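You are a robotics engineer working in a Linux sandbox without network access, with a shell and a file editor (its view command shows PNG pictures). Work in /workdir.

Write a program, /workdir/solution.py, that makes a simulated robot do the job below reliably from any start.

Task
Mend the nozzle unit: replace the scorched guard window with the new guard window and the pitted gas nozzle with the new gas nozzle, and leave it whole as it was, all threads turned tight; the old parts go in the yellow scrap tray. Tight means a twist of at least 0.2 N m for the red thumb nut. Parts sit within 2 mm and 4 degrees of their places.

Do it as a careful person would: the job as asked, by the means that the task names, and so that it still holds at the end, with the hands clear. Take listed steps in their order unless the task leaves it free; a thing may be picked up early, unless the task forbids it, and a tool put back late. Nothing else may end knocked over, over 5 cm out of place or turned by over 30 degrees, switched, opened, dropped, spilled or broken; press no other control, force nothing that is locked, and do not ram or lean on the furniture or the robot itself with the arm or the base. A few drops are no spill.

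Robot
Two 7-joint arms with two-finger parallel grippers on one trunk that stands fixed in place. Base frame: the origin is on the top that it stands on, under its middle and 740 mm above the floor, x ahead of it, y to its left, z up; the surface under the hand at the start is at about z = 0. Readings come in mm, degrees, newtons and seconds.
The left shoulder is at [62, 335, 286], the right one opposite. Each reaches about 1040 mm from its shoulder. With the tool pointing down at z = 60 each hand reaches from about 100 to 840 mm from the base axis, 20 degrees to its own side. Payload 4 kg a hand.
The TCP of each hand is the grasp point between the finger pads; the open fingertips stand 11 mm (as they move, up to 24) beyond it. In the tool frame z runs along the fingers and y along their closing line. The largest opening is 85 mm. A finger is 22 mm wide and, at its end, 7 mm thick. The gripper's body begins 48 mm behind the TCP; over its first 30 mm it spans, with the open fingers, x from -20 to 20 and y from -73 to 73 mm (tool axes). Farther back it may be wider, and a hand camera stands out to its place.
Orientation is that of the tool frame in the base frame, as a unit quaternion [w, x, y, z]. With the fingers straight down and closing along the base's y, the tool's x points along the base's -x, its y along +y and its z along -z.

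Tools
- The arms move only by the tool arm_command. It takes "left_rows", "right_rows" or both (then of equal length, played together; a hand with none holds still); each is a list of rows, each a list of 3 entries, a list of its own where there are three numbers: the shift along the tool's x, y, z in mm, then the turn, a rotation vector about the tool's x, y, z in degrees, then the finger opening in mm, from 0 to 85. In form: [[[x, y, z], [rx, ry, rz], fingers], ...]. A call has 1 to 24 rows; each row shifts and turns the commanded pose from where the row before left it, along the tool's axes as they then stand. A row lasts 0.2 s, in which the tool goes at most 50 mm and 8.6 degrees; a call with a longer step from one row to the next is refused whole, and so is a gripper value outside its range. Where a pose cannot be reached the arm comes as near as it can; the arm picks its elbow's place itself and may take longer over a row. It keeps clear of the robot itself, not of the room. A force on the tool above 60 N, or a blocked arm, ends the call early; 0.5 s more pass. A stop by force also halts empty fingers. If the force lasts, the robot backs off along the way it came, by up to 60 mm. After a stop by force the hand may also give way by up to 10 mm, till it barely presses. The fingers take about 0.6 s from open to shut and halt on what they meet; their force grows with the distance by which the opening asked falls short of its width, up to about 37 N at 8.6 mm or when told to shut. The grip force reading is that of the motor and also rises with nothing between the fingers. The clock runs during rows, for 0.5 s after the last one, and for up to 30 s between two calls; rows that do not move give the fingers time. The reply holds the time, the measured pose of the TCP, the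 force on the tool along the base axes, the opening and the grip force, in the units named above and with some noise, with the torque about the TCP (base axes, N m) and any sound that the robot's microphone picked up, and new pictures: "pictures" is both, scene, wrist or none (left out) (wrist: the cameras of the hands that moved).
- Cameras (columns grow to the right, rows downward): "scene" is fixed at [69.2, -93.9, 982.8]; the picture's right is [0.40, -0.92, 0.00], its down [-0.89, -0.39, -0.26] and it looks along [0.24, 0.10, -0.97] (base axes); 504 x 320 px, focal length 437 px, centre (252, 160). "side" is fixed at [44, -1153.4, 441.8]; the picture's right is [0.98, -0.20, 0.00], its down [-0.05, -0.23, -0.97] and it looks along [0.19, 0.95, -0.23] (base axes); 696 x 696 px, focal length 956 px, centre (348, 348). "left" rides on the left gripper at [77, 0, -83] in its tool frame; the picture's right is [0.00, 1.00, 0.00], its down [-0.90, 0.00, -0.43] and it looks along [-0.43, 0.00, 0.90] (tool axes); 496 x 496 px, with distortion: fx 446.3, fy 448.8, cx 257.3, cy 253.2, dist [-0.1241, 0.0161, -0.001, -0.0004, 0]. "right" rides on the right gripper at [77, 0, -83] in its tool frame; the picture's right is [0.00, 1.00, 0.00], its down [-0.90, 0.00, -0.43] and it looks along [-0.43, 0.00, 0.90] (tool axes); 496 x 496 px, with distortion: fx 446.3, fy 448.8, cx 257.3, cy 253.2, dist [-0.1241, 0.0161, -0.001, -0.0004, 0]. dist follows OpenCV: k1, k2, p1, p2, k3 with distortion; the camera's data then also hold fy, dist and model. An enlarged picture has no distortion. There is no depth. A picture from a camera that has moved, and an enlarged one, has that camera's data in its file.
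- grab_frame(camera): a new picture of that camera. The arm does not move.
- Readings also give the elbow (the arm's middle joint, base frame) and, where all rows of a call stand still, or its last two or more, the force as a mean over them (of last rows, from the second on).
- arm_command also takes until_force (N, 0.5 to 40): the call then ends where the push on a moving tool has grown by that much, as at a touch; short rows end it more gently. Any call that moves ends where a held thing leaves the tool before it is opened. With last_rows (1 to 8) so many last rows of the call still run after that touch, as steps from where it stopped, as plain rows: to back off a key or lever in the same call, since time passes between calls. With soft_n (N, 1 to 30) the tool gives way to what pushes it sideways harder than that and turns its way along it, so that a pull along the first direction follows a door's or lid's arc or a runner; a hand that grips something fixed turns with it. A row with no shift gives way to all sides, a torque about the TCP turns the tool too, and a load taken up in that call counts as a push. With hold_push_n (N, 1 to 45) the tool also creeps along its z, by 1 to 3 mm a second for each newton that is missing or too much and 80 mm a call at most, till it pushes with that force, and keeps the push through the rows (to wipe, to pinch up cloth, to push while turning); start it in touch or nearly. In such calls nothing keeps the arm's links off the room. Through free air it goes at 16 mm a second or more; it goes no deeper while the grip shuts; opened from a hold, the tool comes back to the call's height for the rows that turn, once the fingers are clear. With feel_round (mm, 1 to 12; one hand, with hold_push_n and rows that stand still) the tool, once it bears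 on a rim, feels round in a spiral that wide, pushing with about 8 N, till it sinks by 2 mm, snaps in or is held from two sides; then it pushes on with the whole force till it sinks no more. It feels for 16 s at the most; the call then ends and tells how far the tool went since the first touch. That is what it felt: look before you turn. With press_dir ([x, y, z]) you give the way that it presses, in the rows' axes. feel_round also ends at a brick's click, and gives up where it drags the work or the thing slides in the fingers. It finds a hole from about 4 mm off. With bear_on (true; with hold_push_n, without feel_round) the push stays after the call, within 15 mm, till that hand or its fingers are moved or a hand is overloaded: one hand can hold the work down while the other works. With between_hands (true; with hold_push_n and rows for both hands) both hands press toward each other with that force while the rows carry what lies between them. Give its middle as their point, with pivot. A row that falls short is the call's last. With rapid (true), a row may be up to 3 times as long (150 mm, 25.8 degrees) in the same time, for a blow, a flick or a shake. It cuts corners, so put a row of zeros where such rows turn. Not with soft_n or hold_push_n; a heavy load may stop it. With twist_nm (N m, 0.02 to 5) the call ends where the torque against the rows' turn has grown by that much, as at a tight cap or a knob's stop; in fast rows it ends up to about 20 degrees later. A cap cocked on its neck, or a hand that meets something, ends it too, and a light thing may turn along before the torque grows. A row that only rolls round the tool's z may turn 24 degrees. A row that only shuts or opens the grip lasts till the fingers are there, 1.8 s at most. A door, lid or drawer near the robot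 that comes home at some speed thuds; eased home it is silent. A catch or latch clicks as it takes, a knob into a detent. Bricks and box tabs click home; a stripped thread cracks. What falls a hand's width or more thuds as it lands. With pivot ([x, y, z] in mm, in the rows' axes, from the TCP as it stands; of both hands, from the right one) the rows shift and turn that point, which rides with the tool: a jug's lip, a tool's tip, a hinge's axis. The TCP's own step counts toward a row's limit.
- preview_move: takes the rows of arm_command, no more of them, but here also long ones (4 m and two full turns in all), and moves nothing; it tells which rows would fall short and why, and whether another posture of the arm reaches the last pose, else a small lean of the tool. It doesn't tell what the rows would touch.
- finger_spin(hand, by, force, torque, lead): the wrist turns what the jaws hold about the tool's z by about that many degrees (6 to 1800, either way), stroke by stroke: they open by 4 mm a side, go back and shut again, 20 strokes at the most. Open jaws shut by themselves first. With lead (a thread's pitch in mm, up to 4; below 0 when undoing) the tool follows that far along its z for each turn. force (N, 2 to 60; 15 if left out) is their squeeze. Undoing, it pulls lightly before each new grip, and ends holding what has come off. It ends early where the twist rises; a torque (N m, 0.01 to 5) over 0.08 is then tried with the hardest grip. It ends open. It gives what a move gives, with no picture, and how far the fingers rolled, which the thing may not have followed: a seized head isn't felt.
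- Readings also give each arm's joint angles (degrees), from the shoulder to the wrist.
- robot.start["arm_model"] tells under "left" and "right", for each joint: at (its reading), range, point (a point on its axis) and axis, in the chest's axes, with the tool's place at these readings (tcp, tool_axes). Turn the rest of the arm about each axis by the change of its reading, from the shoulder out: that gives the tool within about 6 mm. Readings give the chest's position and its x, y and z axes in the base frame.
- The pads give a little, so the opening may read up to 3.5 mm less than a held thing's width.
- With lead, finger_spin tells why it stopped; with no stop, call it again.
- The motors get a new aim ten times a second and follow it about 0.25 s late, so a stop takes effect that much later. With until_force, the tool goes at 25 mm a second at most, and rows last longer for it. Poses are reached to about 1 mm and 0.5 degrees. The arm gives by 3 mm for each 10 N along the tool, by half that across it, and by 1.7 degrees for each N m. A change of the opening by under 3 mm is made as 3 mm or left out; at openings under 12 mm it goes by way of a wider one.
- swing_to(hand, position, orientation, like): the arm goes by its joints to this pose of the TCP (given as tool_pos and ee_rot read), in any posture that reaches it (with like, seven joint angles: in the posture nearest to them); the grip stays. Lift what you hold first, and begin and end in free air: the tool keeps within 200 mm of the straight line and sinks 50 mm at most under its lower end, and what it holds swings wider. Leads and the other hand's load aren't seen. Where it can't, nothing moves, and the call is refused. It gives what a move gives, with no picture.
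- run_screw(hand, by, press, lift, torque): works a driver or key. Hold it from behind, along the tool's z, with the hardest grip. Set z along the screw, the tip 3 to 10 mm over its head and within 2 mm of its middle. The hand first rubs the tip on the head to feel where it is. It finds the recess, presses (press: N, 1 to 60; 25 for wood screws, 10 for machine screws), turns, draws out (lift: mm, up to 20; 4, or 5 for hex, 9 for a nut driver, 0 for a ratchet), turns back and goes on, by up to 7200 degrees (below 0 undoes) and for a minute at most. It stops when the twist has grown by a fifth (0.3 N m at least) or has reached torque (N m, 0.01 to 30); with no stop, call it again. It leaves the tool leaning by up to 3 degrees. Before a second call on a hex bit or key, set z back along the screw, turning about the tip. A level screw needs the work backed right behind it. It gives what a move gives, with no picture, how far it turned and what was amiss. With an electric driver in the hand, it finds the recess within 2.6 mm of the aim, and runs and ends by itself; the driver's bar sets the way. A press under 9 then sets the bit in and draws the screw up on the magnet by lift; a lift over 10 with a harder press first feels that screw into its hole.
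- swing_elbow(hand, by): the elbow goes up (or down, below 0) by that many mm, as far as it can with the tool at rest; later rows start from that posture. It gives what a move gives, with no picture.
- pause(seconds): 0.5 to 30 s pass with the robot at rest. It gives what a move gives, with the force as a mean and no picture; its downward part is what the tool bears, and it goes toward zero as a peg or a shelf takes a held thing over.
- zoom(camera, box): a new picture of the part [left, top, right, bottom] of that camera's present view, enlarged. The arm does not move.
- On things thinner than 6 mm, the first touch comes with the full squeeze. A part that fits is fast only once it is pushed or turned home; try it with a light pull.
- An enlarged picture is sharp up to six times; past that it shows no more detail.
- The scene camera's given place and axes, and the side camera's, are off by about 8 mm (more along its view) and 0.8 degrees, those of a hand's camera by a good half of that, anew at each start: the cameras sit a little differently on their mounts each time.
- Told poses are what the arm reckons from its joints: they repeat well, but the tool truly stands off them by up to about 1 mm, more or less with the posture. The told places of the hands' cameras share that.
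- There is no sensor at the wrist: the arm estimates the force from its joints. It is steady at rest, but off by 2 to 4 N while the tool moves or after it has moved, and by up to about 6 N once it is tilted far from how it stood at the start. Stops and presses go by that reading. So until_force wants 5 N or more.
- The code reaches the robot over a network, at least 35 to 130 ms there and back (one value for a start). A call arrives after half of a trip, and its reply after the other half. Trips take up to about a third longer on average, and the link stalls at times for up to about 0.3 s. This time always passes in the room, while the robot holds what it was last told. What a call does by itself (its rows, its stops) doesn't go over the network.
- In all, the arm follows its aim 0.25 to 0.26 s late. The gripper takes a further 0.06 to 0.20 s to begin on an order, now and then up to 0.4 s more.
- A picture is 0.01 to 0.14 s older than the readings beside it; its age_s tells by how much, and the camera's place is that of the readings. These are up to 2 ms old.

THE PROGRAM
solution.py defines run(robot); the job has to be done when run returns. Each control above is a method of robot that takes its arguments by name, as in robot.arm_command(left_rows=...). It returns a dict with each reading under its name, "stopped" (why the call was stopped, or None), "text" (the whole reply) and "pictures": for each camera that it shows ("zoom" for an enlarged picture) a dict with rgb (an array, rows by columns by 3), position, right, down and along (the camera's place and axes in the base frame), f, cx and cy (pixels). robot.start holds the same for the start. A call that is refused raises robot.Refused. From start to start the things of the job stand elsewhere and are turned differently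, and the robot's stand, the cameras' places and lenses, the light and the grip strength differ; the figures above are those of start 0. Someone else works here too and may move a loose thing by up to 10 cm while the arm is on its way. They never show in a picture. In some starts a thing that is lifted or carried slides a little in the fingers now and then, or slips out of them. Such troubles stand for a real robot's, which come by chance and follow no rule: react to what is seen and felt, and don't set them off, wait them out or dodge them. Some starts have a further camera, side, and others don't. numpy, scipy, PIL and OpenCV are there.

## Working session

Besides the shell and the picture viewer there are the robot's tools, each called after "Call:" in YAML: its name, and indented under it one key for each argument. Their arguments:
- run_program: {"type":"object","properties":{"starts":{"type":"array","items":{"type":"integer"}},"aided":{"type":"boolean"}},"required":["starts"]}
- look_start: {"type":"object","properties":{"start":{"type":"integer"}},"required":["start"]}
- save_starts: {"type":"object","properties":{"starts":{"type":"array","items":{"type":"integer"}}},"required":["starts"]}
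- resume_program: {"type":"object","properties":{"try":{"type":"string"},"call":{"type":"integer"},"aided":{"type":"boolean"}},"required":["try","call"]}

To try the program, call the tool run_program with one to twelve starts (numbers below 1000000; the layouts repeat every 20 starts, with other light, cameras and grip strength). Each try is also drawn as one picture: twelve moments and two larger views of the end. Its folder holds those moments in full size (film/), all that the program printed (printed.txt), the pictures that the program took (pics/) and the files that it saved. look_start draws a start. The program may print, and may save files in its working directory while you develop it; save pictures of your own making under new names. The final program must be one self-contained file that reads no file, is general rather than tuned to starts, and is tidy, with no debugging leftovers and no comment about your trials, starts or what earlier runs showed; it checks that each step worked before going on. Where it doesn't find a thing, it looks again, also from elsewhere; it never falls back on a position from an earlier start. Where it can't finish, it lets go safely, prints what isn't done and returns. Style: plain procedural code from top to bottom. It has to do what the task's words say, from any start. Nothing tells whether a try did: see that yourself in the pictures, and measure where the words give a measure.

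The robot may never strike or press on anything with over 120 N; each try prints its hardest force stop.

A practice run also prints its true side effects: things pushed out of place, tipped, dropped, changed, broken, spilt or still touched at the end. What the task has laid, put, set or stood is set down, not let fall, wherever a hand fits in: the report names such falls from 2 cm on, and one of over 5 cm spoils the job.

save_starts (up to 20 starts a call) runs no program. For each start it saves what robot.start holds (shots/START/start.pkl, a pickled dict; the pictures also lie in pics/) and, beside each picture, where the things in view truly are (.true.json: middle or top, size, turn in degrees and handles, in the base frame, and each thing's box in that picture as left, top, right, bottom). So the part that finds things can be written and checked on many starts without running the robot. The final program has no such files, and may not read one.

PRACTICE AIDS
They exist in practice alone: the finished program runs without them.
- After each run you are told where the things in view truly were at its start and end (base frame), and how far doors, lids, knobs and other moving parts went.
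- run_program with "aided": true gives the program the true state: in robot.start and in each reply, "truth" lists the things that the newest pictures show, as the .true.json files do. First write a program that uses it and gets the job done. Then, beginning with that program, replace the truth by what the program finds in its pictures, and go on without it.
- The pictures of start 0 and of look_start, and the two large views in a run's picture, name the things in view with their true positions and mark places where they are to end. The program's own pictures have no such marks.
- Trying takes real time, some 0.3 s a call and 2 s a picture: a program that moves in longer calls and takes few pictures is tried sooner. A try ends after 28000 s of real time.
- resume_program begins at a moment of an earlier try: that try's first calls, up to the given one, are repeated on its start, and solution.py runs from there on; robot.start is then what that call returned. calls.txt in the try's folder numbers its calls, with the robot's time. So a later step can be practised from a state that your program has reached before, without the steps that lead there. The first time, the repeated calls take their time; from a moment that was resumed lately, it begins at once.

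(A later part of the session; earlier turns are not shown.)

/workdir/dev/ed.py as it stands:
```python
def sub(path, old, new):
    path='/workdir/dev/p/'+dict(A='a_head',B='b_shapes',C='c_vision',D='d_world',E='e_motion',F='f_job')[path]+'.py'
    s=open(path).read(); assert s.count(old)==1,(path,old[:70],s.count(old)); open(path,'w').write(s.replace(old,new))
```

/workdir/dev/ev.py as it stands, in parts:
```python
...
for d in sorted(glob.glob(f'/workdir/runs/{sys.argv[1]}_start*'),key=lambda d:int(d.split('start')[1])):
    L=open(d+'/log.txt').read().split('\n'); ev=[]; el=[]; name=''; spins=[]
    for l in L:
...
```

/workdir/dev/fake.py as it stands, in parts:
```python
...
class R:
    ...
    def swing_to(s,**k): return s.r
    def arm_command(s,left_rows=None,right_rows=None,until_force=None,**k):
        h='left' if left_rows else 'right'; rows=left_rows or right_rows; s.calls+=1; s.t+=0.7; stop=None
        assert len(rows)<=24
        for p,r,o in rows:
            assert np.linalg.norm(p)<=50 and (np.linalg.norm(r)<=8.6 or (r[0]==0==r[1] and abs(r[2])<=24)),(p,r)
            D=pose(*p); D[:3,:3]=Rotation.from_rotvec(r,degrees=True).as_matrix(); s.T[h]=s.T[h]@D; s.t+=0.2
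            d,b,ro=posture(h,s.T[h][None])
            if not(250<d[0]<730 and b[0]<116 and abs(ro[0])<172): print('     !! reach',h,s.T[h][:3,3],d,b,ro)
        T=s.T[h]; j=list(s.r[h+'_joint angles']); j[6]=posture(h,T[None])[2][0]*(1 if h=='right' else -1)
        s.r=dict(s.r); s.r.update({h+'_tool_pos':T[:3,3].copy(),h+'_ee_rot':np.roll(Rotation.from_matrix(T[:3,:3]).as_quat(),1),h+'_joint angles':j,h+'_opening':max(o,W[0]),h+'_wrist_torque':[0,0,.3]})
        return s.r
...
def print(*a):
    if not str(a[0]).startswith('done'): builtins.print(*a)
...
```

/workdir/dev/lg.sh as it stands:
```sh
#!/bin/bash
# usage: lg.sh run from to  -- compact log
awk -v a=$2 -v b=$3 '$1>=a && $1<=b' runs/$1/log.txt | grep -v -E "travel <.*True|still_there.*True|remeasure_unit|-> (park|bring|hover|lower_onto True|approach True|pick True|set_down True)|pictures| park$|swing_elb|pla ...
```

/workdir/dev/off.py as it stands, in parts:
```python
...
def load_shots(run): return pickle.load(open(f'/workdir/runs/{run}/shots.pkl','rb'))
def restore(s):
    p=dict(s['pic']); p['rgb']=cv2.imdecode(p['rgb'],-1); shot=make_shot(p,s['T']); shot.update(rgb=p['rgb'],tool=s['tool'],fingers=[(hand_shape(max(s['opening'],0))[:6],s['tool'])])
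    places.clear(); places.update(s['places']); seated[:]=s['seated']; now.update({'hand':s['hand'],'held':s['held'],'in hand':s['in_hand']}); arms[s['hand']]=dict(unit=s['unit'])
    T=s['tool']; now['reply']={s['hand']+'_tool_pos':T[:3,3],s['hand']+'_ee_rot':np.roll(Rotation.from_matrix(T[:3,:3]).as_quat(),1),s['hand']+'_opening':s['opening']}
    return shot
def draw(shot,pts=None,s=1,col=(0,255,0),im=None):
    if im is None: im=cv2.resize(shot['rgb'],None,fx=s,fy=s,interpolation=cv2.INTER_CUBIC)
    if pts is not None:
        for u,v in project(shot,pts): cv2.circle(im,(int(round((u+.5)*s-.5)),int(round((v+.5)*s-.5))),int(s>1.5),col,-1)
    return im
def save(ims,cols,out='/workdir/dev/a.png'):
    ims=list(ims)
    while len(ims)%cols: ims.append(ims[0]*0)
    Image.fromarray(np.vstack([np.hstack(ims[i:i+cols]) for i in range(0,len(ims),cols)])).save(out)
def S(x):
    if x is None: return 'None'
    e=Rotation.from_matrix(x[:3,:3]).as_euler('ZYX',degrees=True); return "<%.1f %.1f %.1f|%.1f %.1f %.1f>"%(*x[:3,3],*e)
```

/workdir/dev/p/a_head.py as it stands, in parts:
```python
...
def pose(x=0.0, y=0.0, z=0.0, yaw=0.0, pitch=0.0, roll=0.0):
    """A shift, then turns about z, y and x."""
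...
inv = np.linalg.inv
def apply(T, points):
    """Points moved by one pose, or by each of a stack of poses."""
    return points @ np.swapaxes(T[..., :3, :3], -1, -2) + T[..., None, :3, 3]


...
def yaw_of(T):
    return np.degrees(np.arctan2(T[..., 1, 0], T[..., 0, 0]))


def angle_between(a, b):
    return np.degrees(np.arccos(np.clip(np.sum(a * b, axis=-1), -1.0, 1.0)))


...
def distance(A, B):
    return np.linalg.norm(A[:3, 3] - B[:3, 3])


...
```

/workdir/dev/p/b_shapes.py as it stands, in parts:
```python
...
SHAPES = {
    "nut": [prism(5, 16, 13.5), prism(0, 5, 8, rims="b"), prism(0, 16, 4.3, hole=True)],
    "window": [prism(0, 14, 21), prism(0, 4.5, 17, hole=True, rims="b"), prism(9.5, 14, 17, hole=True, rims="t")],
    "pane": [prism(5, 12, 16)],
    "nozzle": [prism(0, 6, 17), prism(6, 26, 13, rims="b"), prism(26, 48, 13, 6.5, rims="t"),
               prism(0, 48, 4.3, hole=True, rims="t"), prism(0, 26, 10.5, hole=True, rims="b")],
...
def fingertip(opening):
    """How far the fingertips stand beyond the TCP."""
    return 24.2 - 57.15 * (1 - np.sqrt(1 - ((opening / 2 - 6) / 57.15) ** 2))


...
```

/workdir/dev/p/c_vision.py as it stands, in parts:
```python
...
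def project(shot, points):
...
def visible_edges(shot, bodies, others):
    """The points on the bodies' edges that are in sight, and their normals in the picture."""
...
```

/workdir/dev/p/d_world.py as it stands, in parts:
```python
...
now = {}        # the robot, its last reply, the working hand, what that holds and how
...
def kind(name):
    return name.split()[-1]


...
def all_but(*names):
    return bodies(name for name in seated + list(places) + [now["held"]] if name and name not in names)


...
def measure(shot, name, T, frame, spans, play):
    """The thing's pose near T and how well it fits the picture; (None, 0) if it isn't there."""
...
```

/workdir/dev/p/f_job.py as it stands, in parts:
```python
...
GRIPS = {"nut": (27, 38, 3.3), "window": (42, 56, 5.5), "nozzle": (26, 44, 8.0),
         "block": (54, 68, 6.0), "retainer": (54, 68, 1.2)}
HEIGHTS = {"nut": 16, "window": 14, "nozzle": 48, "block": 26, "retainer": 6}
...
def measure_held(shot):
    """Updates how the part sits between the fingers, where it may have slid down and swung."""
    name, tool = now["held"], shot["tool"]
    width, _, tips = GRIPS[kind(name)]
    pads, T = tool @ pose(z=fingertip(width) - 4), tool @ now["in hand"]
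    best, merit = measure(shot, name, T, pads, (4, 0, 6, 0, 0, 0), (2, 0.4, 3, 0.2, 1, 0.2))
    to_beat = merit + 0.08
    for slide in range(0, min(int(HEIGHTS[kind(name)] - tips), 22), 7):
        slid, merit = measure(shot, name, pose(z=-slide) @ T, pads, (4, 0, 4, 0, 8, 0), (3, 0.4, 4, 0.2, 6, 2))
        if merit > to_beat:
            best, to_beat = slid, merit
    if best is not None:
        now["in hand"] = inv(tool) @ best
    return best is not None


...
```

```bash
cd /workdir; dev/lg.sh 011_start15 228 276 200
```

```text
228 measure shot new window -> (<334.4 212.1 -0.0|-0.0 -0.0 -0.0>,1.47) ERR [ 0.4 0.1 -0. ] yaw 0.0 tilt 0 raw 0.87 
229 * L 1 <334.6 212.0 27.9|-59.7 -0.1> o 41.5 F [0.3 0.3 1.1] Tz 0.31 j7 4 el 287,291,638 
229 take new window <0.0 0.0 27.7|-60.0 0.0> -> None <-0.0 0.2 27.9|90.0 0.0> 
230 * L 2 <334.2 212.0 42.7|-59.7 -0.2> o 41.5 F [-0.7 0.6 -1.6] Tz 0.15 j7 6 el 274,303,647 
231 measure shot new window -> (<333.9 212.6 13.6|-149.8 0.1 0.3>,1.46) ERR [-0.1 0.6 -0.4] yaw 0.0 tilt 0 raw 0.86 
231 measure shot new window -> (<334.0 212.3 13.9|-149.8 0.0 1.3>,1.45) ERR [-0.1 0.4 -0.1] yaw 0.0 tilt 0 raw 0.85 
231 measure shot new window -> (<333.4 213.1 11.9|-149.8 -0.1 0.9>,1.40) ERR [-0.6 1.2 -2.1] yaw 0.0 tilt 0 raw 0.80 
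231 measure_held shot -> True <0.1 0.7 28.8|90.0 0.1> 
231 insert new window
231 line_up new window
231 hover new window unit
233 * L 13 <285.2 30.1 106.6|-59.7 0.3> o 41.5 F [0.1 0.3 0.8] Tz 0.26 j7 -14 el 236,228,654 
234 measure shot new window -> (<285.1 30.5 78.7|-149.7 0.0 0.1>,1.34) ERR [ 0.1 0.5 -0.3] yaw 0.0 tilt 0 raw 0.77 
234 measure shot new window -> (<285.3 30.3 79.0|-149.7 0.0 0.8>,1.41) ERR [ 0.2 0.4 -0.1] yaw 0.0 tilt 0 raw 0.84 
234 measure shot new window -> (<283.9 32.7 70.6|-149.7 0.1 5.0>,1.43) ERR [-1.4 3.2 -8.4] yaw 0.0 tilt 0 raw 0.83 
234 measure_held shot -> True <0.1 6.0 36.0|90.0 5.2> 
235 * L 2 {uf: 9} <288.0 24.6 106.5|-59.7 5.2> o 41.5 F [-0.6 0.1 -1.7] Tz 0.18 j7 -14 el 254,214,641 
235 -> line_up <285.2 30.4 62.0|-149.6 0.0 -0.0> 
236 * L 4 {uf: 10} <288.5 23.7 95.4|-59.6 5.0> o 41.5 F [-0.4 1.4 4.2] Tz 0.19 j7 -15 el 259,208,636 
237 * L 1 <288.6 23.6 95.4|-59.6 5.0> o 56.1 F [-0.3 1.1 -0.6] Tz 0.20 j7 -15 el 259,208,636 
238 * L 3 <288.4 24.4 158.3|-59.6 4.9> o 56.1 F [-0.7 1.7 -0.9] Tz 0.09 j7 -11 el 229,239,660 
239 measure shot new window -> (<285.2 30.3 60.3|-89.6 -0.7 0.3>,1.29) ERR [-0.9 2.4 -3.7] yaw 0.0 tilt 7 raw 0.69 
239 back_in_seat shot new window -> False 
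239 find new window
239 look_over (285.23,30.39,0) 240
241 * L 4 <311.6 -13.8 239.5|-59.9 0.3> o 56.1 F [-0.3 1.3 -0.6] Tz 0.18 j7 -7 el 207,254,673 
242 -> look_over shot 
242 measure shot new window -> (<285.2 30.3 61.2|-89.6 0.1 0.2>,1.41) ERR [-0.9 2.3 -2.8] yaw 0.0 tilt 7 raw 0.81 
242 back_in_seat shot new window -> True 
242 -> find None 
242 -> insert True 
242 bring block unit
242 pick block unit 0
242 approach block left <0.0 0.0 26.2|0.0 0.0>
243 * L 1 <311.6 -13.5 239.5|-59.9 0.2> o 68.0 F [-0.2 1.4 -0.7] Tz 0.18 j7 -7 el 206,254,673 
245 * L 13 <459.4 280.3 90.8|-30.2 0.1> o 68.0 F [-0.7 1.6 -1.2] Tz 0.13 j7 9 el 278,359,644 
246 measure shot block -> (None,0) raw 0.02 
246 measure shot block -> (<524.9 342.5 -0.0|-22.2 -0.0 -0.0>,1.07) ERR [-3.1 -3.5 -0. ] yaw 6.8 tilt 0 raw 0.47 
246 measure shot block -> (<485.0 370.2 -0.0|-28.8 -0.0 -0.0>,1.19) ERR [-43. 24.2 -0. ] yaw 0.2 tilt 0 raw 0.59 
246 measure shot block -> (<507.4 403.6 -0.0|-107.4 0.0 -0.0>,1.07) ERR [-20.6 57.6 -0. ] yaw -78.4 tilt 0 raw 0.47 
246 measure shot block -> (None,0) raw 0.38 
246 measure shot block -> (None,0) raw 0.22 
246 measure shot block -> (None,0) raw 0.40 
246 spot shot block -> True <524.9 342.5 -0.0|-22.2 -0.0 -0.0>ERR [-3.1 -3.5 -0. ] yaw 6.8 tilt 0 
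246 still_there shot block -> False 
246 -> approach False 
246 -> pick False 
246 pick block unit 1
246 approach block left <0.0 0.0 26.2|0.0 0.0>
247 * L 1 <459.7 279.8 90.9|-30.2 0.1> o 68.0 F [ 0.1 1.4 -0.9] Tz 0.10 j7 9 el 279,359,644 
249 * L 5 <525.3 342.9 90.7|-22.1 -0.0> o 68.0 F [-0.3 0.9 -0.6] Tz 0.09 j7 12 el 307,389,622 
250 measure shot block -> (<527.9 346.2 -0.0|-28.8 -0.0 -0.0>,1.46) ERR [-0.1 0.2 -0. ] yaw 0.2 tilt 0 raw 0.86 
251 * L 3 <527.7 346.2 53.7|-28.7 0.2> o 68.0 F [-0.5 1.6 -1.2] Tz 0.20 j7 17 el 330,396,602 
252 measure shot block -> (<528.0 346.0 -0.0|-28.7 -0.0 -0.0>,1.46) ERR [-0. 0. -0.] yaw 0.3 tilt 0 raw 0.86 
253 * L 6 {uf: 9} <527.9 347.0 26.1|-28.7 0.2> o 68.0 F [ 0.3 -0.1 -0.1] Tz 0.13 j7 16 el 347,395,587 
254 measure shot block -> (<527.9 346.0 -0.0|-28.7 -0.0 0.0>,1.37) ERR [-0.1 0. -0. ] yaw 0.3 tilt 0 raw 0.77 
255 * L 1 <527.8 346.2 25.8|-28.7 -0.0> o 54.1 F [-0.1 -0.7 -0.6] Tz 0.24 j7 15 el 346,392,588 
255 take block <0.0 0.0 26.2|0.0 0.0> -> None <-0.1 0.0 25.8|0.0 0.0> 
256 * L 2 <527.6 345.9 41.1|-28.7 -0.1> o 54.1 F [-0.6 0.9 -4.1] Tz 0.11 j7 16 el 337,393,597 
257 measure shot block -> (<527.7 346.3 14.8|-28.7 -0.3 0.3>,1.38) ERR [-0.4 0.3 -0.2] yaw 0.3 tilt 0 raw 0.78 
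257 measure shot block -> (<527.6 346.2 14.8|-28.7 -0.4 -0.0>,1.36) ERR [-0.4 0.2 -0.2] yaw 0.3 tilt 0 raw 0.76 
257 measure shot block -> (<525.5 347.4 11.8|-28.7 3.6 0.2>,1.11) ERR [-1.8 0.9 -3.2] yaw 0.3 tilt 0 raw 0.51 
257 measure shot block -> (None,0) raw 0.38 
257 measure_held shot -> True <-0.0 -0.1 26.0|-0.1 0.2> 
257 insert block
257 line_up block
257 hover block unit
259 * L 24 <364.5 74.5 127.1|-75.0 0.2> o 54.1 F [-0.1 1. -4.6] Tz 0.19 j7 14 el 260,277,653 
260 * L 5 <285.1 30.5 143.6|-89.7 0.2> o 54.1 F [-1. 1.2 -5.2] Tz 0.16 j7 14 el 232,257,663 
261 measure shot block -> (None,0) raw 0.40 
261 measure shot block -> (None,0) raw 0.40 
261 measure shot block -> (<285.5 30.7 107.4|-89.5 0.5 -0.3>,1.35) ERR [ 0.6 0.6 -0.6] yaw 0.5 tilt 0 raw 0.75 
261 measure shot block -> (<285.5 30.7 107.2|-89.5 0.5 -0.2>,1.34) ERR [ 0.5 0.6 -0.8] yaw 0.5 tilt 0 raw 0.74 
261 measure_held shot -> True <-0.1 -0.3 36.2|-0.2 -0.3> 
262 * L 1 {uf: 9} <285.1 30.8 147.0|-89.7 -0.2> o 54.1 F [-0.2 0.8 -5.5] Tz 0.19 j7 14 el 228,261,665 
262 -> line_up <285.3 30.4 66.0|-89.6 0.0 0.0> 
263 * L 13 {uf: 10} <285.3 30.1 101.9|-89.9 -0.1> o 54.1 F [-1. 2.3 -3.3] Tz 0.08 j7 10 el 252,235,648 TOUCH13
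264 * L 1 <285.2 30.1 101.9|-89.9 -0.5> o 68.7 F [-0.4 0.8 -0.8] Tz 0.11 j7 10 el 250,236,649 
265 * L 3 <284.9 29.5 178.4|-89.8 -0.6> o 68.7 F [ 0.2 0.5 -1.8] Tz 0.17 j7 18 el 210,275,675 
266 measure shot block -> (<285.3 30.5 65.2|-89.6 0.5 -0.1>,1.51) ERR [ 0.3 0.4 -0.8] yaw 0.4 tilt 0 raw 0.91 
266 back_in_seat shot block -> True 
266 -> insert True 
266 bring new nozzle unit
266 pick new nozzle unit 0
266 approach new nozzle right <-0.0 0.0 31.8|70.0 0.0>
268 * L 24 <190.5 729.8 381.8|2.1 -0.2> o 68.7 F [-1.3 -0.2 0.1] Tz 0.25 j7 71 el 91,431,693 
269 * R 1 <189.6 -729.3 380.0|-2.1 -0.1> o 44.9 F [-0.4 -0.1 1.3] Tz 0.00 j7 70 el 88,-431,693 
271 * R 24 <465.4 -51.2 199.7|51.1 -0.0> o 44.9 F [-1. -0.8 1.3] Tz -0.11 j7 4 el 275,-263,641 
272 * R 9 <223.0 159.6 113.6|70.3 0.1> o 44.9 F [ 0.7 1.2 -0.6] Tz -0.15 j7 -19 el 227,-102,597 
273 measure shot new nozzle -> (<222.2 164.6 -0.0|-0.0 0.0 -0.0>,1.54) ERR [ 0.2 0.6 -0. ] yaw 0.0 tilt 0 raw 0.94 
274 * R 3 <221.7 164.8 79.4|70.2 0.1> o 44.5 F [0.7 0.3 0.3] Tz -0.03 j7 -20 el 232,-84,581 
275 measure shot new nozzle -> (<222.2 164.6 -0.0|-0.0 0.0 -0.0>,1.55) ERR [ 0.2 0.6 -0. ] yaw 0.0 tilt 0 raw 0.95 
276 * R 10 {uf: 9} <222.5 165.1 31.5|69.9 -0.1> o 44.9 F [ 1.1 -0.2 0.5] Tz -0.18 j7 -22 el 236,-62,558 
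```

```bash
cd /workdir; for d in runs/009* runs/010* runs/011*; do grep -H -E "left the tool|slipped|slid in" $d/log.txt | sed -E 's/arm_comma//; s/ +/ /g; s/runs\///; s/\/log.txt//' | cut -c1-250; done; ls runs | wc -l; ls runs/011_start17; cat runs/011_start17/printed.txt
```

```text
010_start16:172 325.3 * L 13 <233.1 -217.8 150.8|-83.6 -14.6 179.8> o 0.0 F [ 0. -0.4 1.9] Tz -0.10 j7 15 el 150,106,631 STOP stopped in row 6 (left hand): the held thing left the tool; the commanded pose is now the measured one heard: thud
010_start16:173 326.2 PRINT the old nozzle slipped out of the fingers
010_start8:343 567.3 * R 14 <260.8 205.3 43.6|60.0 0.1 -179.9> o 0.0 F [ 0.9 1.2 -0.3] Tz 0.04 j7 -37 el 299,-65,509 STOP stopped in row 1 (right hand): the held thing left the tool; the commanded pose is now the measured one 
010_start8:344 568.1 PRINT the retainer slipped out of the fingers
011_start16:330 589.8 * L 3 {'until_force': 9} <235.1 -120.1 158.8|-89.6 -0.2 -179.9> o 12.1 F [ 1.1 -0.4 1.8] Tz 0.09 j7 6 el 212,148,633 STOP stopped in row 3 (left hand): the held thing left the tool; the commanded pose is now the measured one 
011_start16:331 591.0 PRINT the retainer slipped out of the fingers
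011_start17:144 279.0 * R 1 {'pictures': 'wrist'} <335.6 -20.4 128.4|89.4 0.1 179.9> o 43.7 F [-0.2 0.5 -0.1] Tz 0.09 j7 6 el 312,-276,619 STOP stopped in row 1 (right hand): the held thing left the tool; the commanded pose is now the measured one 
011_start17:145 280.5 PRINT the retainer slipped out of the fingers
011_start4:144 276.9 PRINT the retainer slipped out of the fingers
011_start4:160 293.8 * R 4 <334.2 -20.0 161.7|90.5 -0.1 179.8> o 18.5 F [ 1. -0.3 0.9] Tz -0.16 j7 11 el 291,-286,635 STOP stopped in row 4 (right hand): the held thing left the tool; the commanded pose is now the measured one 
011_start4:160 293.8 PRINT the retainer slipped out of the fingers
52
calls.txt
film
film.png
log.txt
pics
printed.txt
shots.pkl
solution.py
[145] the retainer slipped out of the fingers
t=810 calls=435 cpu=38
```

```bash
cd /workdir; python3 dev/t13.py $(cd runs; ls -d 010* 011*) 2>&1 | cut -c1-150 | tail -50
```

```text
010_start12 173 old nozzle True err [-0.65 -0.37  0.75] tilt 0.6 1 moved 14.1
010_start12 178 old nozzle True err [-0.97  0.21  0.91] tilt 0.2 0 moved 14.1
010_start12 183 old nozzle True err [-0.4   0.43  0.96] tilt 0.3 1 moved 14.0
010_start12 189 old nozzle True err [-0.36 -0.87  0.95] tilt 0.4 0 moved 14.0
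010_start4 167 old nozzle True err [ 0.73  0.   -3.49] tilt 6.1 6 moved 14.8
010_start4 172 old nozzle True err [ 0.64 -0.12 -3.72] tilt 5.4 6 moved 14.8
010_start4 177 old nozzle True err [ 1.79  0.2  -6.73] tilt 5.1 5 moved 18.0
010_start4 182 old nozzle True err [ 0.11 -0.42 -3.49] tilt 5.3 5 moved 14.7
010_start7 80 first nut True err [-1.71  0.77  1.71] tilt 0.1 2 moved 2.6
010_start7 132 second nut True err [-1.83  0.29  1.92] tilt 0.4 0 moved 1.1
010_start8 168 old nozzle True err [ 0.98 -0.32 -2.22] tilt 1.1 0 moved 16.7
010_start8 173 old nozzle True err [0.02 0.01 0.74] tilt 0.1 0 moved 14.4
010_start8 178 old nozzle True err [-0.41  0.34 -0.08] tilt 0.1 0 moved 14.5
010_start8 183 old nozzle True err [0.14 0.54 0.19] tilt 0.7 0 moved 14.5
010_start9 208 old window True err [ 0.7   1.23 -2.  ] tilt 0.3 0 moved 2.0
011_start12 311 first nut True err [-1.97  0.21  1.54] tilt 0.2 2 moved 2.0
011_start15 234 new window True err [ 0.57  0.33 -1.06] tilt 2.1 0 moved 1.2
011_start15 261 block True err [ 0.58  0.54 -0.71] tilt 0.6 0 moved 10.5
011_start17 128 second nut True err [-0.26  0.23  0.75] tilt 0.3 3 moved 3.5
011_start17 144 retainer False err [-0.2  -0.56 14.4 ] tilt 0.1 0 moved 0.0
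011_start18 360 second nut True err [-1.47  0.82  1.22] tilt 0.3 1 moved 0.8
011_start19 213 old window True err [ 1.68  0.26 -1.39] tilt 0.2 1 moved 1.7
011_start19 312 first nut True err [-2.09 -0.19  1.54] tilt 0.1 0 moved 1.1
011_start19 365 second nut True err [-1.75 -0.08  1.18] tilt 0.1 1 moved 0.9
011_start4 77 first nut True err [-0.95  0.49  1.7 ] tilt 0.5 0 moved 1.0
011_start5 78 first nut True err [-1.75 -0.04  1.73] tilt 0.1 0 moved 0.8
011_start5 249 block True err [ 0.26 -1.33  0.59] tilt 2.3 3 moved 3.6
011_start7 79 first nut True err [-1.95 -0.3   1.81] tilt 0.3 0 moved 1.6
011_start7 131 second nut True err [-1.89  0.23  1.1 ] tilt 0.2 0 moved 0.9
011_start7 310 first nut True err [-0.    1.82  1.06] tilt 0.5 1 moved 1.5
011_start7 364 second nut True err [-0.03  1.57  1.28] tilt 0.6 1 moved 1.4
011_start7 367 second nut True err [-1.52 -1.04  1.5 ] tilt 0.2 1 moved 1.4
first nut 53 [-0.51  0.02  0.67 -0.48] [0.63 0.49 0.57 0.72]
second nut 53 [-0.47  0.1   0.74 -0.51] [0.59 0.49 0.44 0.66]
retainer 69 [-0.02 -0.03  0.27  0.09] [0.48 0.56 1.78 0.42]
old nozzle 45 [-0.09 -0.03 -0.15  0.02] [0.64 0.36 1.47 0.44]
block 63 [-0.18 -0.04  0.17  0.19] [0.59 0.4  0.38 0.3 ]
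old window 33 [ 0.56  0.08 -0.63  0.05] [0.47 0.42 0.51 0.42]
new window 32 [ 0.19  0.01 -0.33  0.17] [0.47 0.54 0.43 0.62]
new nozzle 30 [0.01 0.05 0.32 0.14] [0.52 0.46 0.43 0.33]
```

```bash
cd /workdir; cat > dev/t16.py <<'EOF'
# true offset of held parts from where they were noted at the grip (tool axes)
exec(open('/workdir/dev/off.py').read())
N={"new window": "new guard window", "old window": "scorched guard window", "new nozzle": "new gas nozzle", "old nozzle": "pitted gas nozzle","block": "cross jet block", "retainer": "nozzle retainer", "first nut": "red thumb nut", "second nut": "red thumb nut"}
E={}
for run in sys.argv[1:]:
    last=None
    for s in load_shots(run):
        n=s['held']
        if n!=last: ih=s['in_hand']; k=0
        last=n; k+=1
        if not n or k>3: continue
        T=s['tool']@ih; mid=apply(T,np.array([[0,0,HEIGHTS[kind(n)]/2]]))[0]
        t=min([t for t in s['truth'].get(N[n],[]) if 'centre' in t],key=lambda t:np.linalg.norm(mid-t['centre'])); e=(np.array(t['centre'])-mid)@s['tool'][:3,:3]
        if np.linalg.norm(e)>1.7 or t.get('tilt',0)>2: print(run,s['n'],n,'off',e,'tilt',t.get('tilt'),'lean %.0f'%angle_between(s['tool'][:3,2],(0,0,-1)))
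        else: E.setdefault(n,[]).append(e)
for n,e in E.items(): print(n,len(e),np.mean(e,axis=0),np.std(e,axis=0))
EOF
python3 dev/t16.py $(cd runs; ls -d 010* 011*); dev/lg.sh 010_start16 160 180
```

```text
160 measure shot retainer -> (<109.8 -145.2 0.0|89.8 -0.0 -0.0>,1.93) ERR [-0.2 -0.2 0. ] yaw -0.2 tilt 0 raw 0.93 
160 bring old nozzle tray
160 pick old nozzle tray 0
160 approach old nozzle left <8.4 -0.0 34.6|180.0 -15.0>
161 * L 1 <109.5 -145.0 73.0|-90.4 -0.3> o 45.0 F [ 1. 0.5 -0.1] Tz 0.27 j7 4 el 102,70,614 
163 * L 7 <234.2 -111.6 201.9|-89.5 -15.1> o 44.3 F [ 1.7 -0.2 1.1] Tz 0.07 j7 28 el 141,209,681 
165 * L 2 <234.4 -111.8 166.0|-90.0 -15.1> o 45.0 F [ 1.5 -0.6 0.8] Tz 0.08 j7 30 el 151,190,672 
167 * L 10 {uf: 9} <234.9 -111.1 120.5|-90.0 -15.1> o 44.3 F [1.7 0.1 1.1] Tz 0.10 j7 31 el 169,164,657 
169 * L 1 <235.2 -111.0 120.7|-90.0 -14.6> o 26.0 F [ 0.5 -0.5 2.2] Tz 0.13 j7 31 el 168,163,657 
169 take old nozzle <8.4 -0.0 34.6|180.0 -15.0> -> None <9.5 -0.0 34.6|180.0 -15.0> 
170 * L 2 <234.8 -111.6 135.7|-90.1 -14.7> o 23.2 F [2.2 1.4 0.7] Tz -0.01 j7 30 el 162,171,662 
170 set_down old nozzle tray
170 hover old nozzle tray
172 * L 13 <233.1 -217.8 150.8|-83.6 -14.6> o 0.0 F [ 0. -0.4 1.9] Tz -0.10 j7 15 el 150,106,631 STOP stopped in row 6 (left hand): the held thing left the tool; the comm
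173 * L 1 <233.2 -218.1 181.0|-83.6 -14.8> o 0.0 F [ 1.2 -0.2 1.1] Tz 0.13 j7 15 el 146,119,640 
173 travel <202.9 -373.5 134.6|-74.9 -15.0> -> False 
173 PRINT the old nozzle slipped out of the fingers
174 * L 1 <233.2 -218.2 181.2|-83.6 -14.8> o 44.3 F [ 1.4 -0.4 1.3] Tz 0.19 j7 15 el 146,120,640 
174 find old nozzle
174 look_over (234.14,-227.46,0) 240
176 * L 5 <234.2 -279.3 239.4|-90.2 0.0> o 44.3 F [1.8 0.6 1. ] Tz -0.17 j7 16 el 156,25,560 
177 -> look_over shot 
177 back_in_seat shot old nozzle -> False 
177 measure shot old nozzle -> (None,0) raw 0.43 
177 measure shot old nozzle -> (<199.7 -247.2 -0.0|0.0 0.0 0.0>,1.32) ERR [ 4.7 -2.2 11. ] yaw 0.0 tilt 102 raw 0.50 
177 measure shot old nozzle -> (None,0) raw 0.40 
177 measure shot old nozzle -> (None,0) raw 0.39 
177 spot shot old nozzle -> True <199.7 -247.2 -0.0|0.0 0.0 0.0>ERR [ 4.7 -2.2 11. ] yaw 0.0 tilt 102 
177 -> find None 
177 -> set_down False 
177 pick old nozzle tray 1
177 approach old nozzle right <12.1 -10.1 31.6|-40.0 30.0>
179 * L 24 <528.8 381.1 322.1|-39.3 0.3> o 44.3 F [ 0.6 -0.7 2.2] Tz -0.03 j7 51 el 223,326,674 
180 * L 19 <164.7 655.0 378.0|2.1 -0.3> o 44.3 F [ 1.6 -1.5 1.8] Tz 0.17 j7 74 el 78,353,706 Traceback (most recent call last):
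  File "/workdir/dev/t16.py", line 10, in <module>
    last=n; k+=1
            ^
NameError: name 'k' is not defined
```

```bash
cd /workdir; sed -i 's/^    last=None$/    last=None; k=0/' dev/t16.py; python3 dev/t16.py $(cd runs; ls -d 010* 011*)
```

```text
010_start10 79 first nut off [-0.26  0.08  2.29] tilt 0 lean 0
010_start11 304 first nut off [ 0.34 -0.26  2.71] tilt 0 lean 0
010_start12 173 old nozzle off [-0.36 -0.28 14.8 ] tilt 1 lean 0
010_start12 178 old nozzle off [-0.68  0.32 15.  ] tilt 0 lean 0
010_start12 183 old nozzle off [ 0.02  0.53 14.91] tilt 1 lean 0
010_start4 167 old nozzle off [ 2.42  0.07 10.72] tilt 6 lean 15
010_start4 172 old nozzle off [ 2.12 -0.05 10.61] tilt 6 lean 15
010_start4 177 old nozzle off [ 1.85  0.36 10.64] tilt 5 lean 15
010_start7 171 old nozzle off [-1.76  0.47  0.  ] tilt 1 lean 0
010_start7 189 block off [-1.77  0.31 -0.11] tilt 1 lean 0
010_start8 132 second nut off [1.64 0.25 2.09] tilt 3 lean 0
010_start8 168 old nozzle off [-0.32 -0.33 14.5 ] tilt 0 lean 0
010_start8 173 old nozzle off [ 0.02  0.01 15.1 ] tilt 0 lean 0
010_start8 178 old nozzle off [-0.48  0.33 14.4 ] tilt 0 lean 0
010_start9 79 first nut off [1.78 0.07 0.1 ] tilt 2 lean 0
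011_start12 311 first nut off [-2.74  0.25 -0.3 ] tilt 2 lean 0
011_start15 261 block off [0.43 0.44 9.8 ] tilt 0 lean 0
011_start17 128 second nut off [0.73 0.24 4.1 ] tilt 3 lean 0
011_start17 144 retainer off [-0.2  -0.56 14.4 ] tilt 0 lean 0
011_start18 129 second nut off [0.32 1.04 0.69] tilt 3 lean 0
011_start18 360 second nut off [-1.13  1.22  0.59] tilt 1 lean 0
011_start4 77 first nut off [-0.11  0.45  2.2 ] tilt 0 lean 0
011_start4 261 new window off [ 0.22  0.16 -1.9 ] tilt 0 lean 0
011_start5 249 block off [ 1.29 -1.02  3.94] tilt 3 lean 15
011_start6 305 first nut off [-0.25  0.03 -2.  ] tilt 0 lean 0
011_start7 248 block off [-1.71  0.57 -0.3 ] tilt 0 lean 0
011_start7 271 new nozzle off [ 1.86 -0.12 -0.31] tilt 0 lean 0
011_start7 310 first nut off [ 0.62  1.71 -0.29] tilt 1 lean 0
second nut 49 [0.   0.1  0.05] [0.61 0.48 0.54]
retainer 68 [-0.1   0.06 -0.06] [0.52 0.5  0.39]
old nozzle 32 [-0.09  0.02 -0.09] [0.51 0.37 0.31]
block 59 [-0.12  0.05 -0.06] [0.55 0.32 0.33]
old window 33 [-0.01  0.09 -0.05] [0.46 0.42 0.3 ]
new window 31 [0.04 0.04 0.02] [0.48 0.48 0.37]
new nozzle 29 [0.13 0.12 0.04] [0.49 0.41 0.42]
first nut 46 [-0.02  0.01 -0.13] [0.53 0.45 0.61]
```

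```bash
cd /workdir; cp -r dev/p dev/p_v2; cat > /tmp/e.py <<'EOF'
exec(open('/workdir/dev/ed.py').read())
sub('F','''    """Updates how the part sits between the fingers, where it may have slid down and swung."""
    name, tool = now["held"], shot["tool"]
    width, _, tips = GRIPS[kind(name)]
    pads, T = tool @ pose(z=fingertip(width) - 4), tool @ now["in hand"]
    best, merit = measure(shot, name, T, pads, (4, 0, 6, 0, 0, 0), (2, 0.4, 3, 0.2, 1, 0.2))
    to_beat = merit + 0.08
    for slide in range(0, min(int(HEIGHTS[kind(name)] - tips), 22), 7):
        slid, merit = measure(shot, name, pose(z=-slide) @ T, pads, (4, 0, 4, 0, 8, 0), (3, 0.4, 4, 0.2, 6, 2))
        if merit > to_beat:
            best, to_beat = slid, merit
''','''    """Updates how the part sits between the fingers. That it has slid down or swung must show clearly."""
    name, tool = now["held"], shot["tool"]
    width, _, tips = GRIPS[kind(name)]
    pads, T = pose(*(tool @ pose(z=fingertip(width) - 4))[:3, 3], yaw=yaw_of(tool)), tool @ now["in hand"]
    best, merit = measure(shot, name, T, pads, (1.5, 0, 3, 0, 0, 0), (0.5, 0.4, 2, 0.2, 1, 0.2))
    to_beat = merit + 0.1
    for slide in range(0, min(int(HEIGHTS[kind(name)] - tips), 22), 6):
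        slid, merit = measure(shot, name, pose(z=-slide) @ T, pads, (3, 0, 3, 0, 8, 0), (1.5, 0.4, 4, 0.2, 6, 1))
        if merit > to_beat:
            best, to_beat = slid, merit + 0.02
''')
EOF
python3 /tmp/e.py
cat > dev/t13.py <<'EOF'
# measure_held on recorded shots, in sequence from the nominal grip
exec(open('/workdir/dev/off.py').read())
N={"new window": "new guard window", "old window": "scorched guard window", "new nozzle": "new gas nozzle", "old nozzle": "pitted gas nozzle","block": "cross jet block", "retainer": "nozzle retainer", "first nut": "red thumb nut", "second nut": "red thumb nut"}
def one(run):
    out=[]; last=None; k=0
    for s in load_shots(run):
        n=s['held']
        if n!=last: ih=ih0=s['in_hand']; k=0
        last=n; k+=1
        if not n or k>4: continue
        shot=restore(s); now['in hand']=ih; ok=measure_held(shot); ih=now['in hand']
        T=s['tool']@ih; mid=apply(T,np.array([[0,0,HEIGHTS[kind(n)]/2]]))[0]
        t=min([t for t in s['truth'].get(N[n],[]) if 'centre' in t],key=lambda t:np.linalg.norm(mid-t['centre'])); e=(np.array(t['centre'])-mid)@s['tool'][:3,:3]
        tilt=angle_between(T[:3,2],(0,0,1)); out.append((run,s['n'],n,ok,e,tilt,t.get('tilt',0),distance(ih0,ih)))
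    return out
from multiprocessing import Pool
E={}
for out in Pool(4).map(one,sys.argv[1:]):
    for run,k,n,ok,e,tilt,tt,mv in out:
        E.setdefault(n,[]).append([*e,tilt-tt])
        if not ok or np.linalg.norm(e)>2 or abs(tilt-tt)>2 or mv>3: print(run,k,n,ok,'err',e,'tilt %.1f'%tilt,tt,'moved %.1f'%mv)
for n,e in E.items(): print(n,len(e),np.mean(e,axis=0),np.std(e,axis=0))
EOF
nproc; python3 dev/t13.py $(cd runs; ls -d 010* 011*) 2>&1 | cut -c1-150 | tail -50
```

```text
2
010_start12 173 old nozzle True err [-1.43 -0.36  2.12] tilt 1.2 1 moved 12.7
010_start12 178 old nozzle True err [-1.73  0.21  2.18] tilt 1.0 0 moved 12.8
010_start12 183 old nozzle True err [-1.1   0.43  2.03] tilt 1.2 1 moved 12.9
010_start12 189 old nozzle True err [-0.97 -0.87  1.95] tilt 1.0 0 moved 13.0
010_start4 167 old nozzle True err [ 0.58 -0.07 -3.99] tilt 7.8 6 moved 15.4
010_start4 172 old nozzle True err [ 0.28 -0.21 -4.1 ] tilt 7.9 6 moved 15.4
010_start4 177 old nozzle True err [ 0.02  0.21 -4.11] tilt 7.8 5 moved 15.5
010_start4 182 old nozzle True err [-0.09 -0.44 -3.93] tilt 7.9 5 moved 15.3
010_start7 80 first nut True err [-1.48  0.75  1.52] tilt 2.0 2 moved 2.2
010_start8 132 second nut True err [ 0.56  0.23 -0.22] tilt 0.5 3 moved 2.6
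010_start8 168 old nozzle True err [-0.08 -0.34 -0.31] tilt 0.1 0 moved 14.8
010_start8 173 old nozzle True err [0.25 0.02 0.34] tilt 0.1 0 moved 14.8
010_start8 178 old nozzle True err [-0.25  0.36 -0.35] tilt 0.3 0 moved 14.7
010_start8 183 old nozzle True err [ 0.31  0.55 -0.14] tilt 0.4 0 moved 14.8
011_start12 212 old window True err [ 1.07 -0.14 -1.8 ] tilt 0.4 1 moved 1.7
011_start12 311 first nut True err [-2.58  0.2   2.34] tilt 0.2 2 moved 2.6
011_start15 261 block True err [ 0.55  0.58 -0.39] tilt 0.3 0 moved 10.2
011_start17 128 second nut True err [ 0.17  0.21 -0.19] tilt 1.9 3 moved 4.4
011_start17 144 retainer False err [-0.2  -0.56 14.4 ] tilt 0.1 0 moved 0.0
011_start18 265 new nozzle True err [ 1.6  -1.24 -2.55] tilt 1.0 0 moved 2.3
011_start19 312 first nut True err [-1.7  -0.18  1.06] tilt 0.2 0 moved 0.5
011_start5 249 block True err [ 0.29 -1.42  1.12] tilt 1.5 3 moved 3.0
011_start7 79 first nut True err [-1.68 -0.31  1.49] tilt 0.8 0 moved 1.1
first nut 53 [-0.18  0.02  0.24 -0.37] [0.69 0.48 0.67 0.73]
second nut 53 [-0.13  0.1   0.33 -0.42] [0.6  0.48 0.51 0.76]
retainer 69 [-0.02 -0.03  0.26  0.1 ] [0.48 0.57 1.77 0.42]
old nozzle 45 [-0.2  -0.05 -0.03  0.28] [0.62 0.37 1.4  0.78]
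block 63 [-0.16 -0.04  0.13  0.19] [0.6  0.41 0.37 0.36]
old window 33 [ 0.28  0.07 -0.34  0.33] [0.46 0.44 0.57 0.58]
new window 32 [ 0.1   0.   -0.2   0.09] [0.47 0.55 0.42 0.46]
new nozzle 30 [0.23 0.04 0.05 0.2 ] [0.59 0.49 0.64 0.4 ]
```

```bash
cd /workdir; cat > dev/t17.py <<'EOF'
exec(open('/workdir/dev/off.py').read())
_m=measure
def measure(shot,name,T,*a):
    r=_m(shot,name,T,*a); print('   ',None if r[0] is None else S(inv(T0)@r[0]),'%.2f'%r[1]); return r
for a in sys.argv[1:]:
    run,n=a.split(':'); last=None
    for s in load_shots(run):
        if s['held']!=last: ih=s['in_hand']
        last=s['held']
        if s['n']==int(n):
            shot=restore(s); now['in hand']=ih; T0=s['tool']@ih; print(a,s['held']); measure_held(shot)
EOF
python3 dev/t17.py 011_start18:265 011_start12:212 011_start12:311 010_start12:173 010_start4:167 011_start7:79 011_start15:234
```

```text
011_start18:265 new nozzle
    <0.3 -0.1 0.0|-0.0 0.0 -0.1> 1.21
    <0.2 -0.2 0.0|-0.0 0.6 -0.4> 1.42
    <0.4 -0.9 -2.0|0.0 0.3 0.9> 1.47
    <0.1 -4.5 -7.1|0.0 -0.1 -6.8> 1.13
    <-0.1 -5.1 -13.3|-0.0 0.1 -6.8> 1.10
011_start12:212 old window
    <0.1 -0.1 0.2|0.0 -0.0 0.2> 1.48
    <0.1 -0.1 0.1|0.0 -0.0 0.4> 1.48
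    <0.1 -0.9 -1.6|0.0 -0.0 0.8> 1.45
011_start12:311 first nut
    <0.0 -0.2 2.4|0.0 -0.0 0.0> 1.45
    <0.0 -0.7 2.2|-0.0 -0.0 -0.9> 1.48
    <0.1 -0.7 -0.1|0.0 -0.1 2.7> 1.16
010_start12:173 old nozzle
    None 0.00
    <1.6 1.3 -4.7|-0.1 -2.4 2.1> 1.08
    <0.6 0.2 -12.7|0.0 0.7 -1.0> 1.52
    <0.3 -0.0 -13.9|0.0 0.0 -0.5> 1.53
    <0.1 -0.2 -14.8|-0.0 -0.4 -0.1> 1.53
010_start4:167 old nozzle
    None 0.00
    None 0.00
    <1.3 0.6 -9.9|-0.0 -1.8 1.0> 1.12
    <0.8 0.3 -10.5|-0.0 -1.8 0.8> 1.13
    <-4.5 -2.8 -14.5|-0.2 6.7 -4.1> 1.24
011_start7:79 first nut
    <-0.0 0.2 -0.7|-0.0 -0.0 -0.1> 1.38
    <-0.1 0.8 0.7|-0.0 -0.1 -0.6> 1.52
    <0.0 -0.1 -1.8|0.0 -0.1 0.8> 1.35
011_start15:234 new window
    <-0.0 0.1 -0.3|0.0 -0.0 0.3> 1.31
    <-0.1 0.6 0.3|0.0 0.0 1.8> 1.43
    <-0.0 -0.3 -1.7|-0.0 -0.1 1.3> 1.43
```

```bash
cd /workdir; cat > /tmp/e.py <<'EOF'
exec(open('/workdir/dev/ed.py').read())
sub('F','''    best, merit = measure(shot, name, T, pads, (1.5, 0, 3, 0, 0, 0), (0.5, 0.4, 2, 0.2, 1, 0.2))
    to_beat = merit + 0.1
    for slide in range(0, min(int(HEIGHTS[kind(name)] - tips), 22), 6):
        slid, merit = measure(shot, name, pose(z=-slide) @ T, pads, (3, 0, 3, 0, 8, 0), (1.5, 0.4, 4, 0.2, 6, 1))
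        if merit > to_beat:
            best, to_beat = slid, merit + 0.02
''','''    best, to_beat = None, 0
    for slide, swing in product(range(0, min(int(HEIGHTS[kind(name)] - tips), 22), 6), (0, 8)):
        slid, merit = measure(shot, name, pose(z=-slide) @ T, pads, (1.5, 0, 3, 0, swing, 0),
                              (0.4 + swing / 10, 0.4, 10, 0.2, 1 + swing / 2, 0.7))
        if merit > to_beat + 0.01 * swing:
            best, to_beat = slid, merit + 0.06
''')
EOF
python3 /tmp/e.py; time python3 dev/t13.py $(cd runs; ls -d 010* 011*) 2>&1 | cut -c1-150 | tail -50
```

```text
010_start11 304 first nut True err [ 0.27 -0.26 -0.38] tilt 0.0 0 moved 3.1
010_start12 173 old nozzle True err [-0.37 -0.37  0.33] tilt 0.4 1 moved 14.5
010_start12 178 old nozzle True err [-0.72  0.22  0.51] tilt 0.1 0 moved 14.5
010_start12 183 old nozzle True err [-0.12  0.43  0.6 ] tilt 0.3 1 moved 14.3
010_start12 189 old nozzle True err [-0.06 -0.88  0.46] tilt 0.3 0 moved 14.5
010_start4 167 old nozzle True err [-0.33 -0.08  0.43] tilt 0.2 6 moved 10.6
010_start4 172 old nozzle True err [-0.64 -0.29  0.31] tilt 0.2 6 moved 10.7
010_start4 177 old nozzle True err [-0.92  0.01  0.35] tilt 0.5 5 moved 10.7
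010_start4 182 old nozzle True err [-1.05 -0.68  0.46] tilt 0.4 5 moved 10.6
010_start7 80 first nut True err [-1.45  0.74  1.48] tilt 2.0 2 moved 2.2
010_start8 132 second nut True err [ 1.59  0.11 -1.51] tilt 0.5 3 moved 3.6
010_start8 168 old nozzle True err [-0.36 -0.34  0.26] tilt 0.2 0 moved 14.2
010_start8 173 old nozzle True err [-0.02  0.03  0.78] tilt 0.1 0 moved 14.3
010_start8 178 old nozzle True err [-0.52  0.35  0.04] tilt 0.2 0 moved 14.4
010_start8 183 old nozzle True err [0.07 0.54 0.25] tilt 0.6 0 moved 14.4
010_start9 79 first nut True err [ 1.72  0.06 -1.28] tilt 0.2 2 moved 1.4
011_start12 311 first nut True err [-2.78  0.22  2.72] tilt 0.2 2 moved 3.0
011_start15 261 block True err [ 0.53  0.57 -0.39] tilt 0.2 0 moved 10.2
011_start17 128 second nut True err [ 0.74  0.2  -0.87] tilt 0.4 3 moved 5.0
011_start17 144 retainer False err [-0.2  -0.56 14.4 ] tilt 0.1 0 moved 0.0
011_start18 129 second nut True err [0.36 0.71 0.42] tilt 0.1 3 moved 0.4
011_start19 210 old window True err [ 1.26  0.07 -1.73] tilt 0.4 0 moved 1.8
011_start19 213 old window True err [ 1.79  0.28 -1.59] tilt 0.2 1 moved 2.0
011_start19 312 first nut True err [-1.68 -0.18  1.08] tilt 0.2 0 moved 0.5
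011_start5 249 block True err [ 0.34 -1.36  0.95] tilt 1.6 3 moved 3.2
first nut 53 [-0.14  0.02  0.19 -0.38] [0.71 0.48 0.7  0.74]
second nut 53 [-0.07  0.1   0.25 -0.5 ] [0.64 0.48 0.61 0.86]
retainer 69 [-0.02 -0.03  0.26  0.12] [0.48 0.57 1.77 0.4 ]
old nozzle 45 [-0.23 -0.06  0.28 -0.44] [0.54 0.37 0.35 1.54]
block 63 [-0.16 -0.05  0.15  0.2 ] [0.6  0.41 0.37 0.35]
old window 33 [ 0.15  0.07 -0.11  0.16] [0.53 0.44 0.53 0.49]
new window 32 [ 0.1   0.   -0.2   0.12] [0.47 0.55 0.41 0.4 ]
new nozzle 30 [0.15 0.05 0.18 0.21] [0.55 0.49 0.45 0.36]
real	0m54.431s
user	1m44.820s
sys	0m1.084s
```

```bash
cd /workdir; cat > dev/t14.py <<'EOF'
# overlay of held part after measure_held
exec(open('/workdir/dev/off.py').read())
ims=[]
for a in sys.argv[1:]:
    run,n=a.split(':'); last=None
    for s in load_shots(run):
        if s['held']!=last: ih=s['in_hand']
        last=s['held']
        if s['n']==int(n):
            shot=restore(s); now['in hand']=ih; measure_held(shot); T=s['tool']@now['in hand']
            p,_=visible_edges(shot,[(SHAPES[kind(s['held'])],T)],all_but(s['held'])+shot['fingers'])
            im=draw(shot,p,3); u,v=(project(shot,T[:3,3][None])[0]*3).astype(int); u=np.clip(u,250,1488-250); v=np.clip(v,280,1488-220)
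            ims.append(im[v-280:v+220,u-250:u+250])
save(ims,3)
EOF
python3 dev/t14.py 011_start12:311 011_start19:312 011_start19:213
```

```text
(no output)
```

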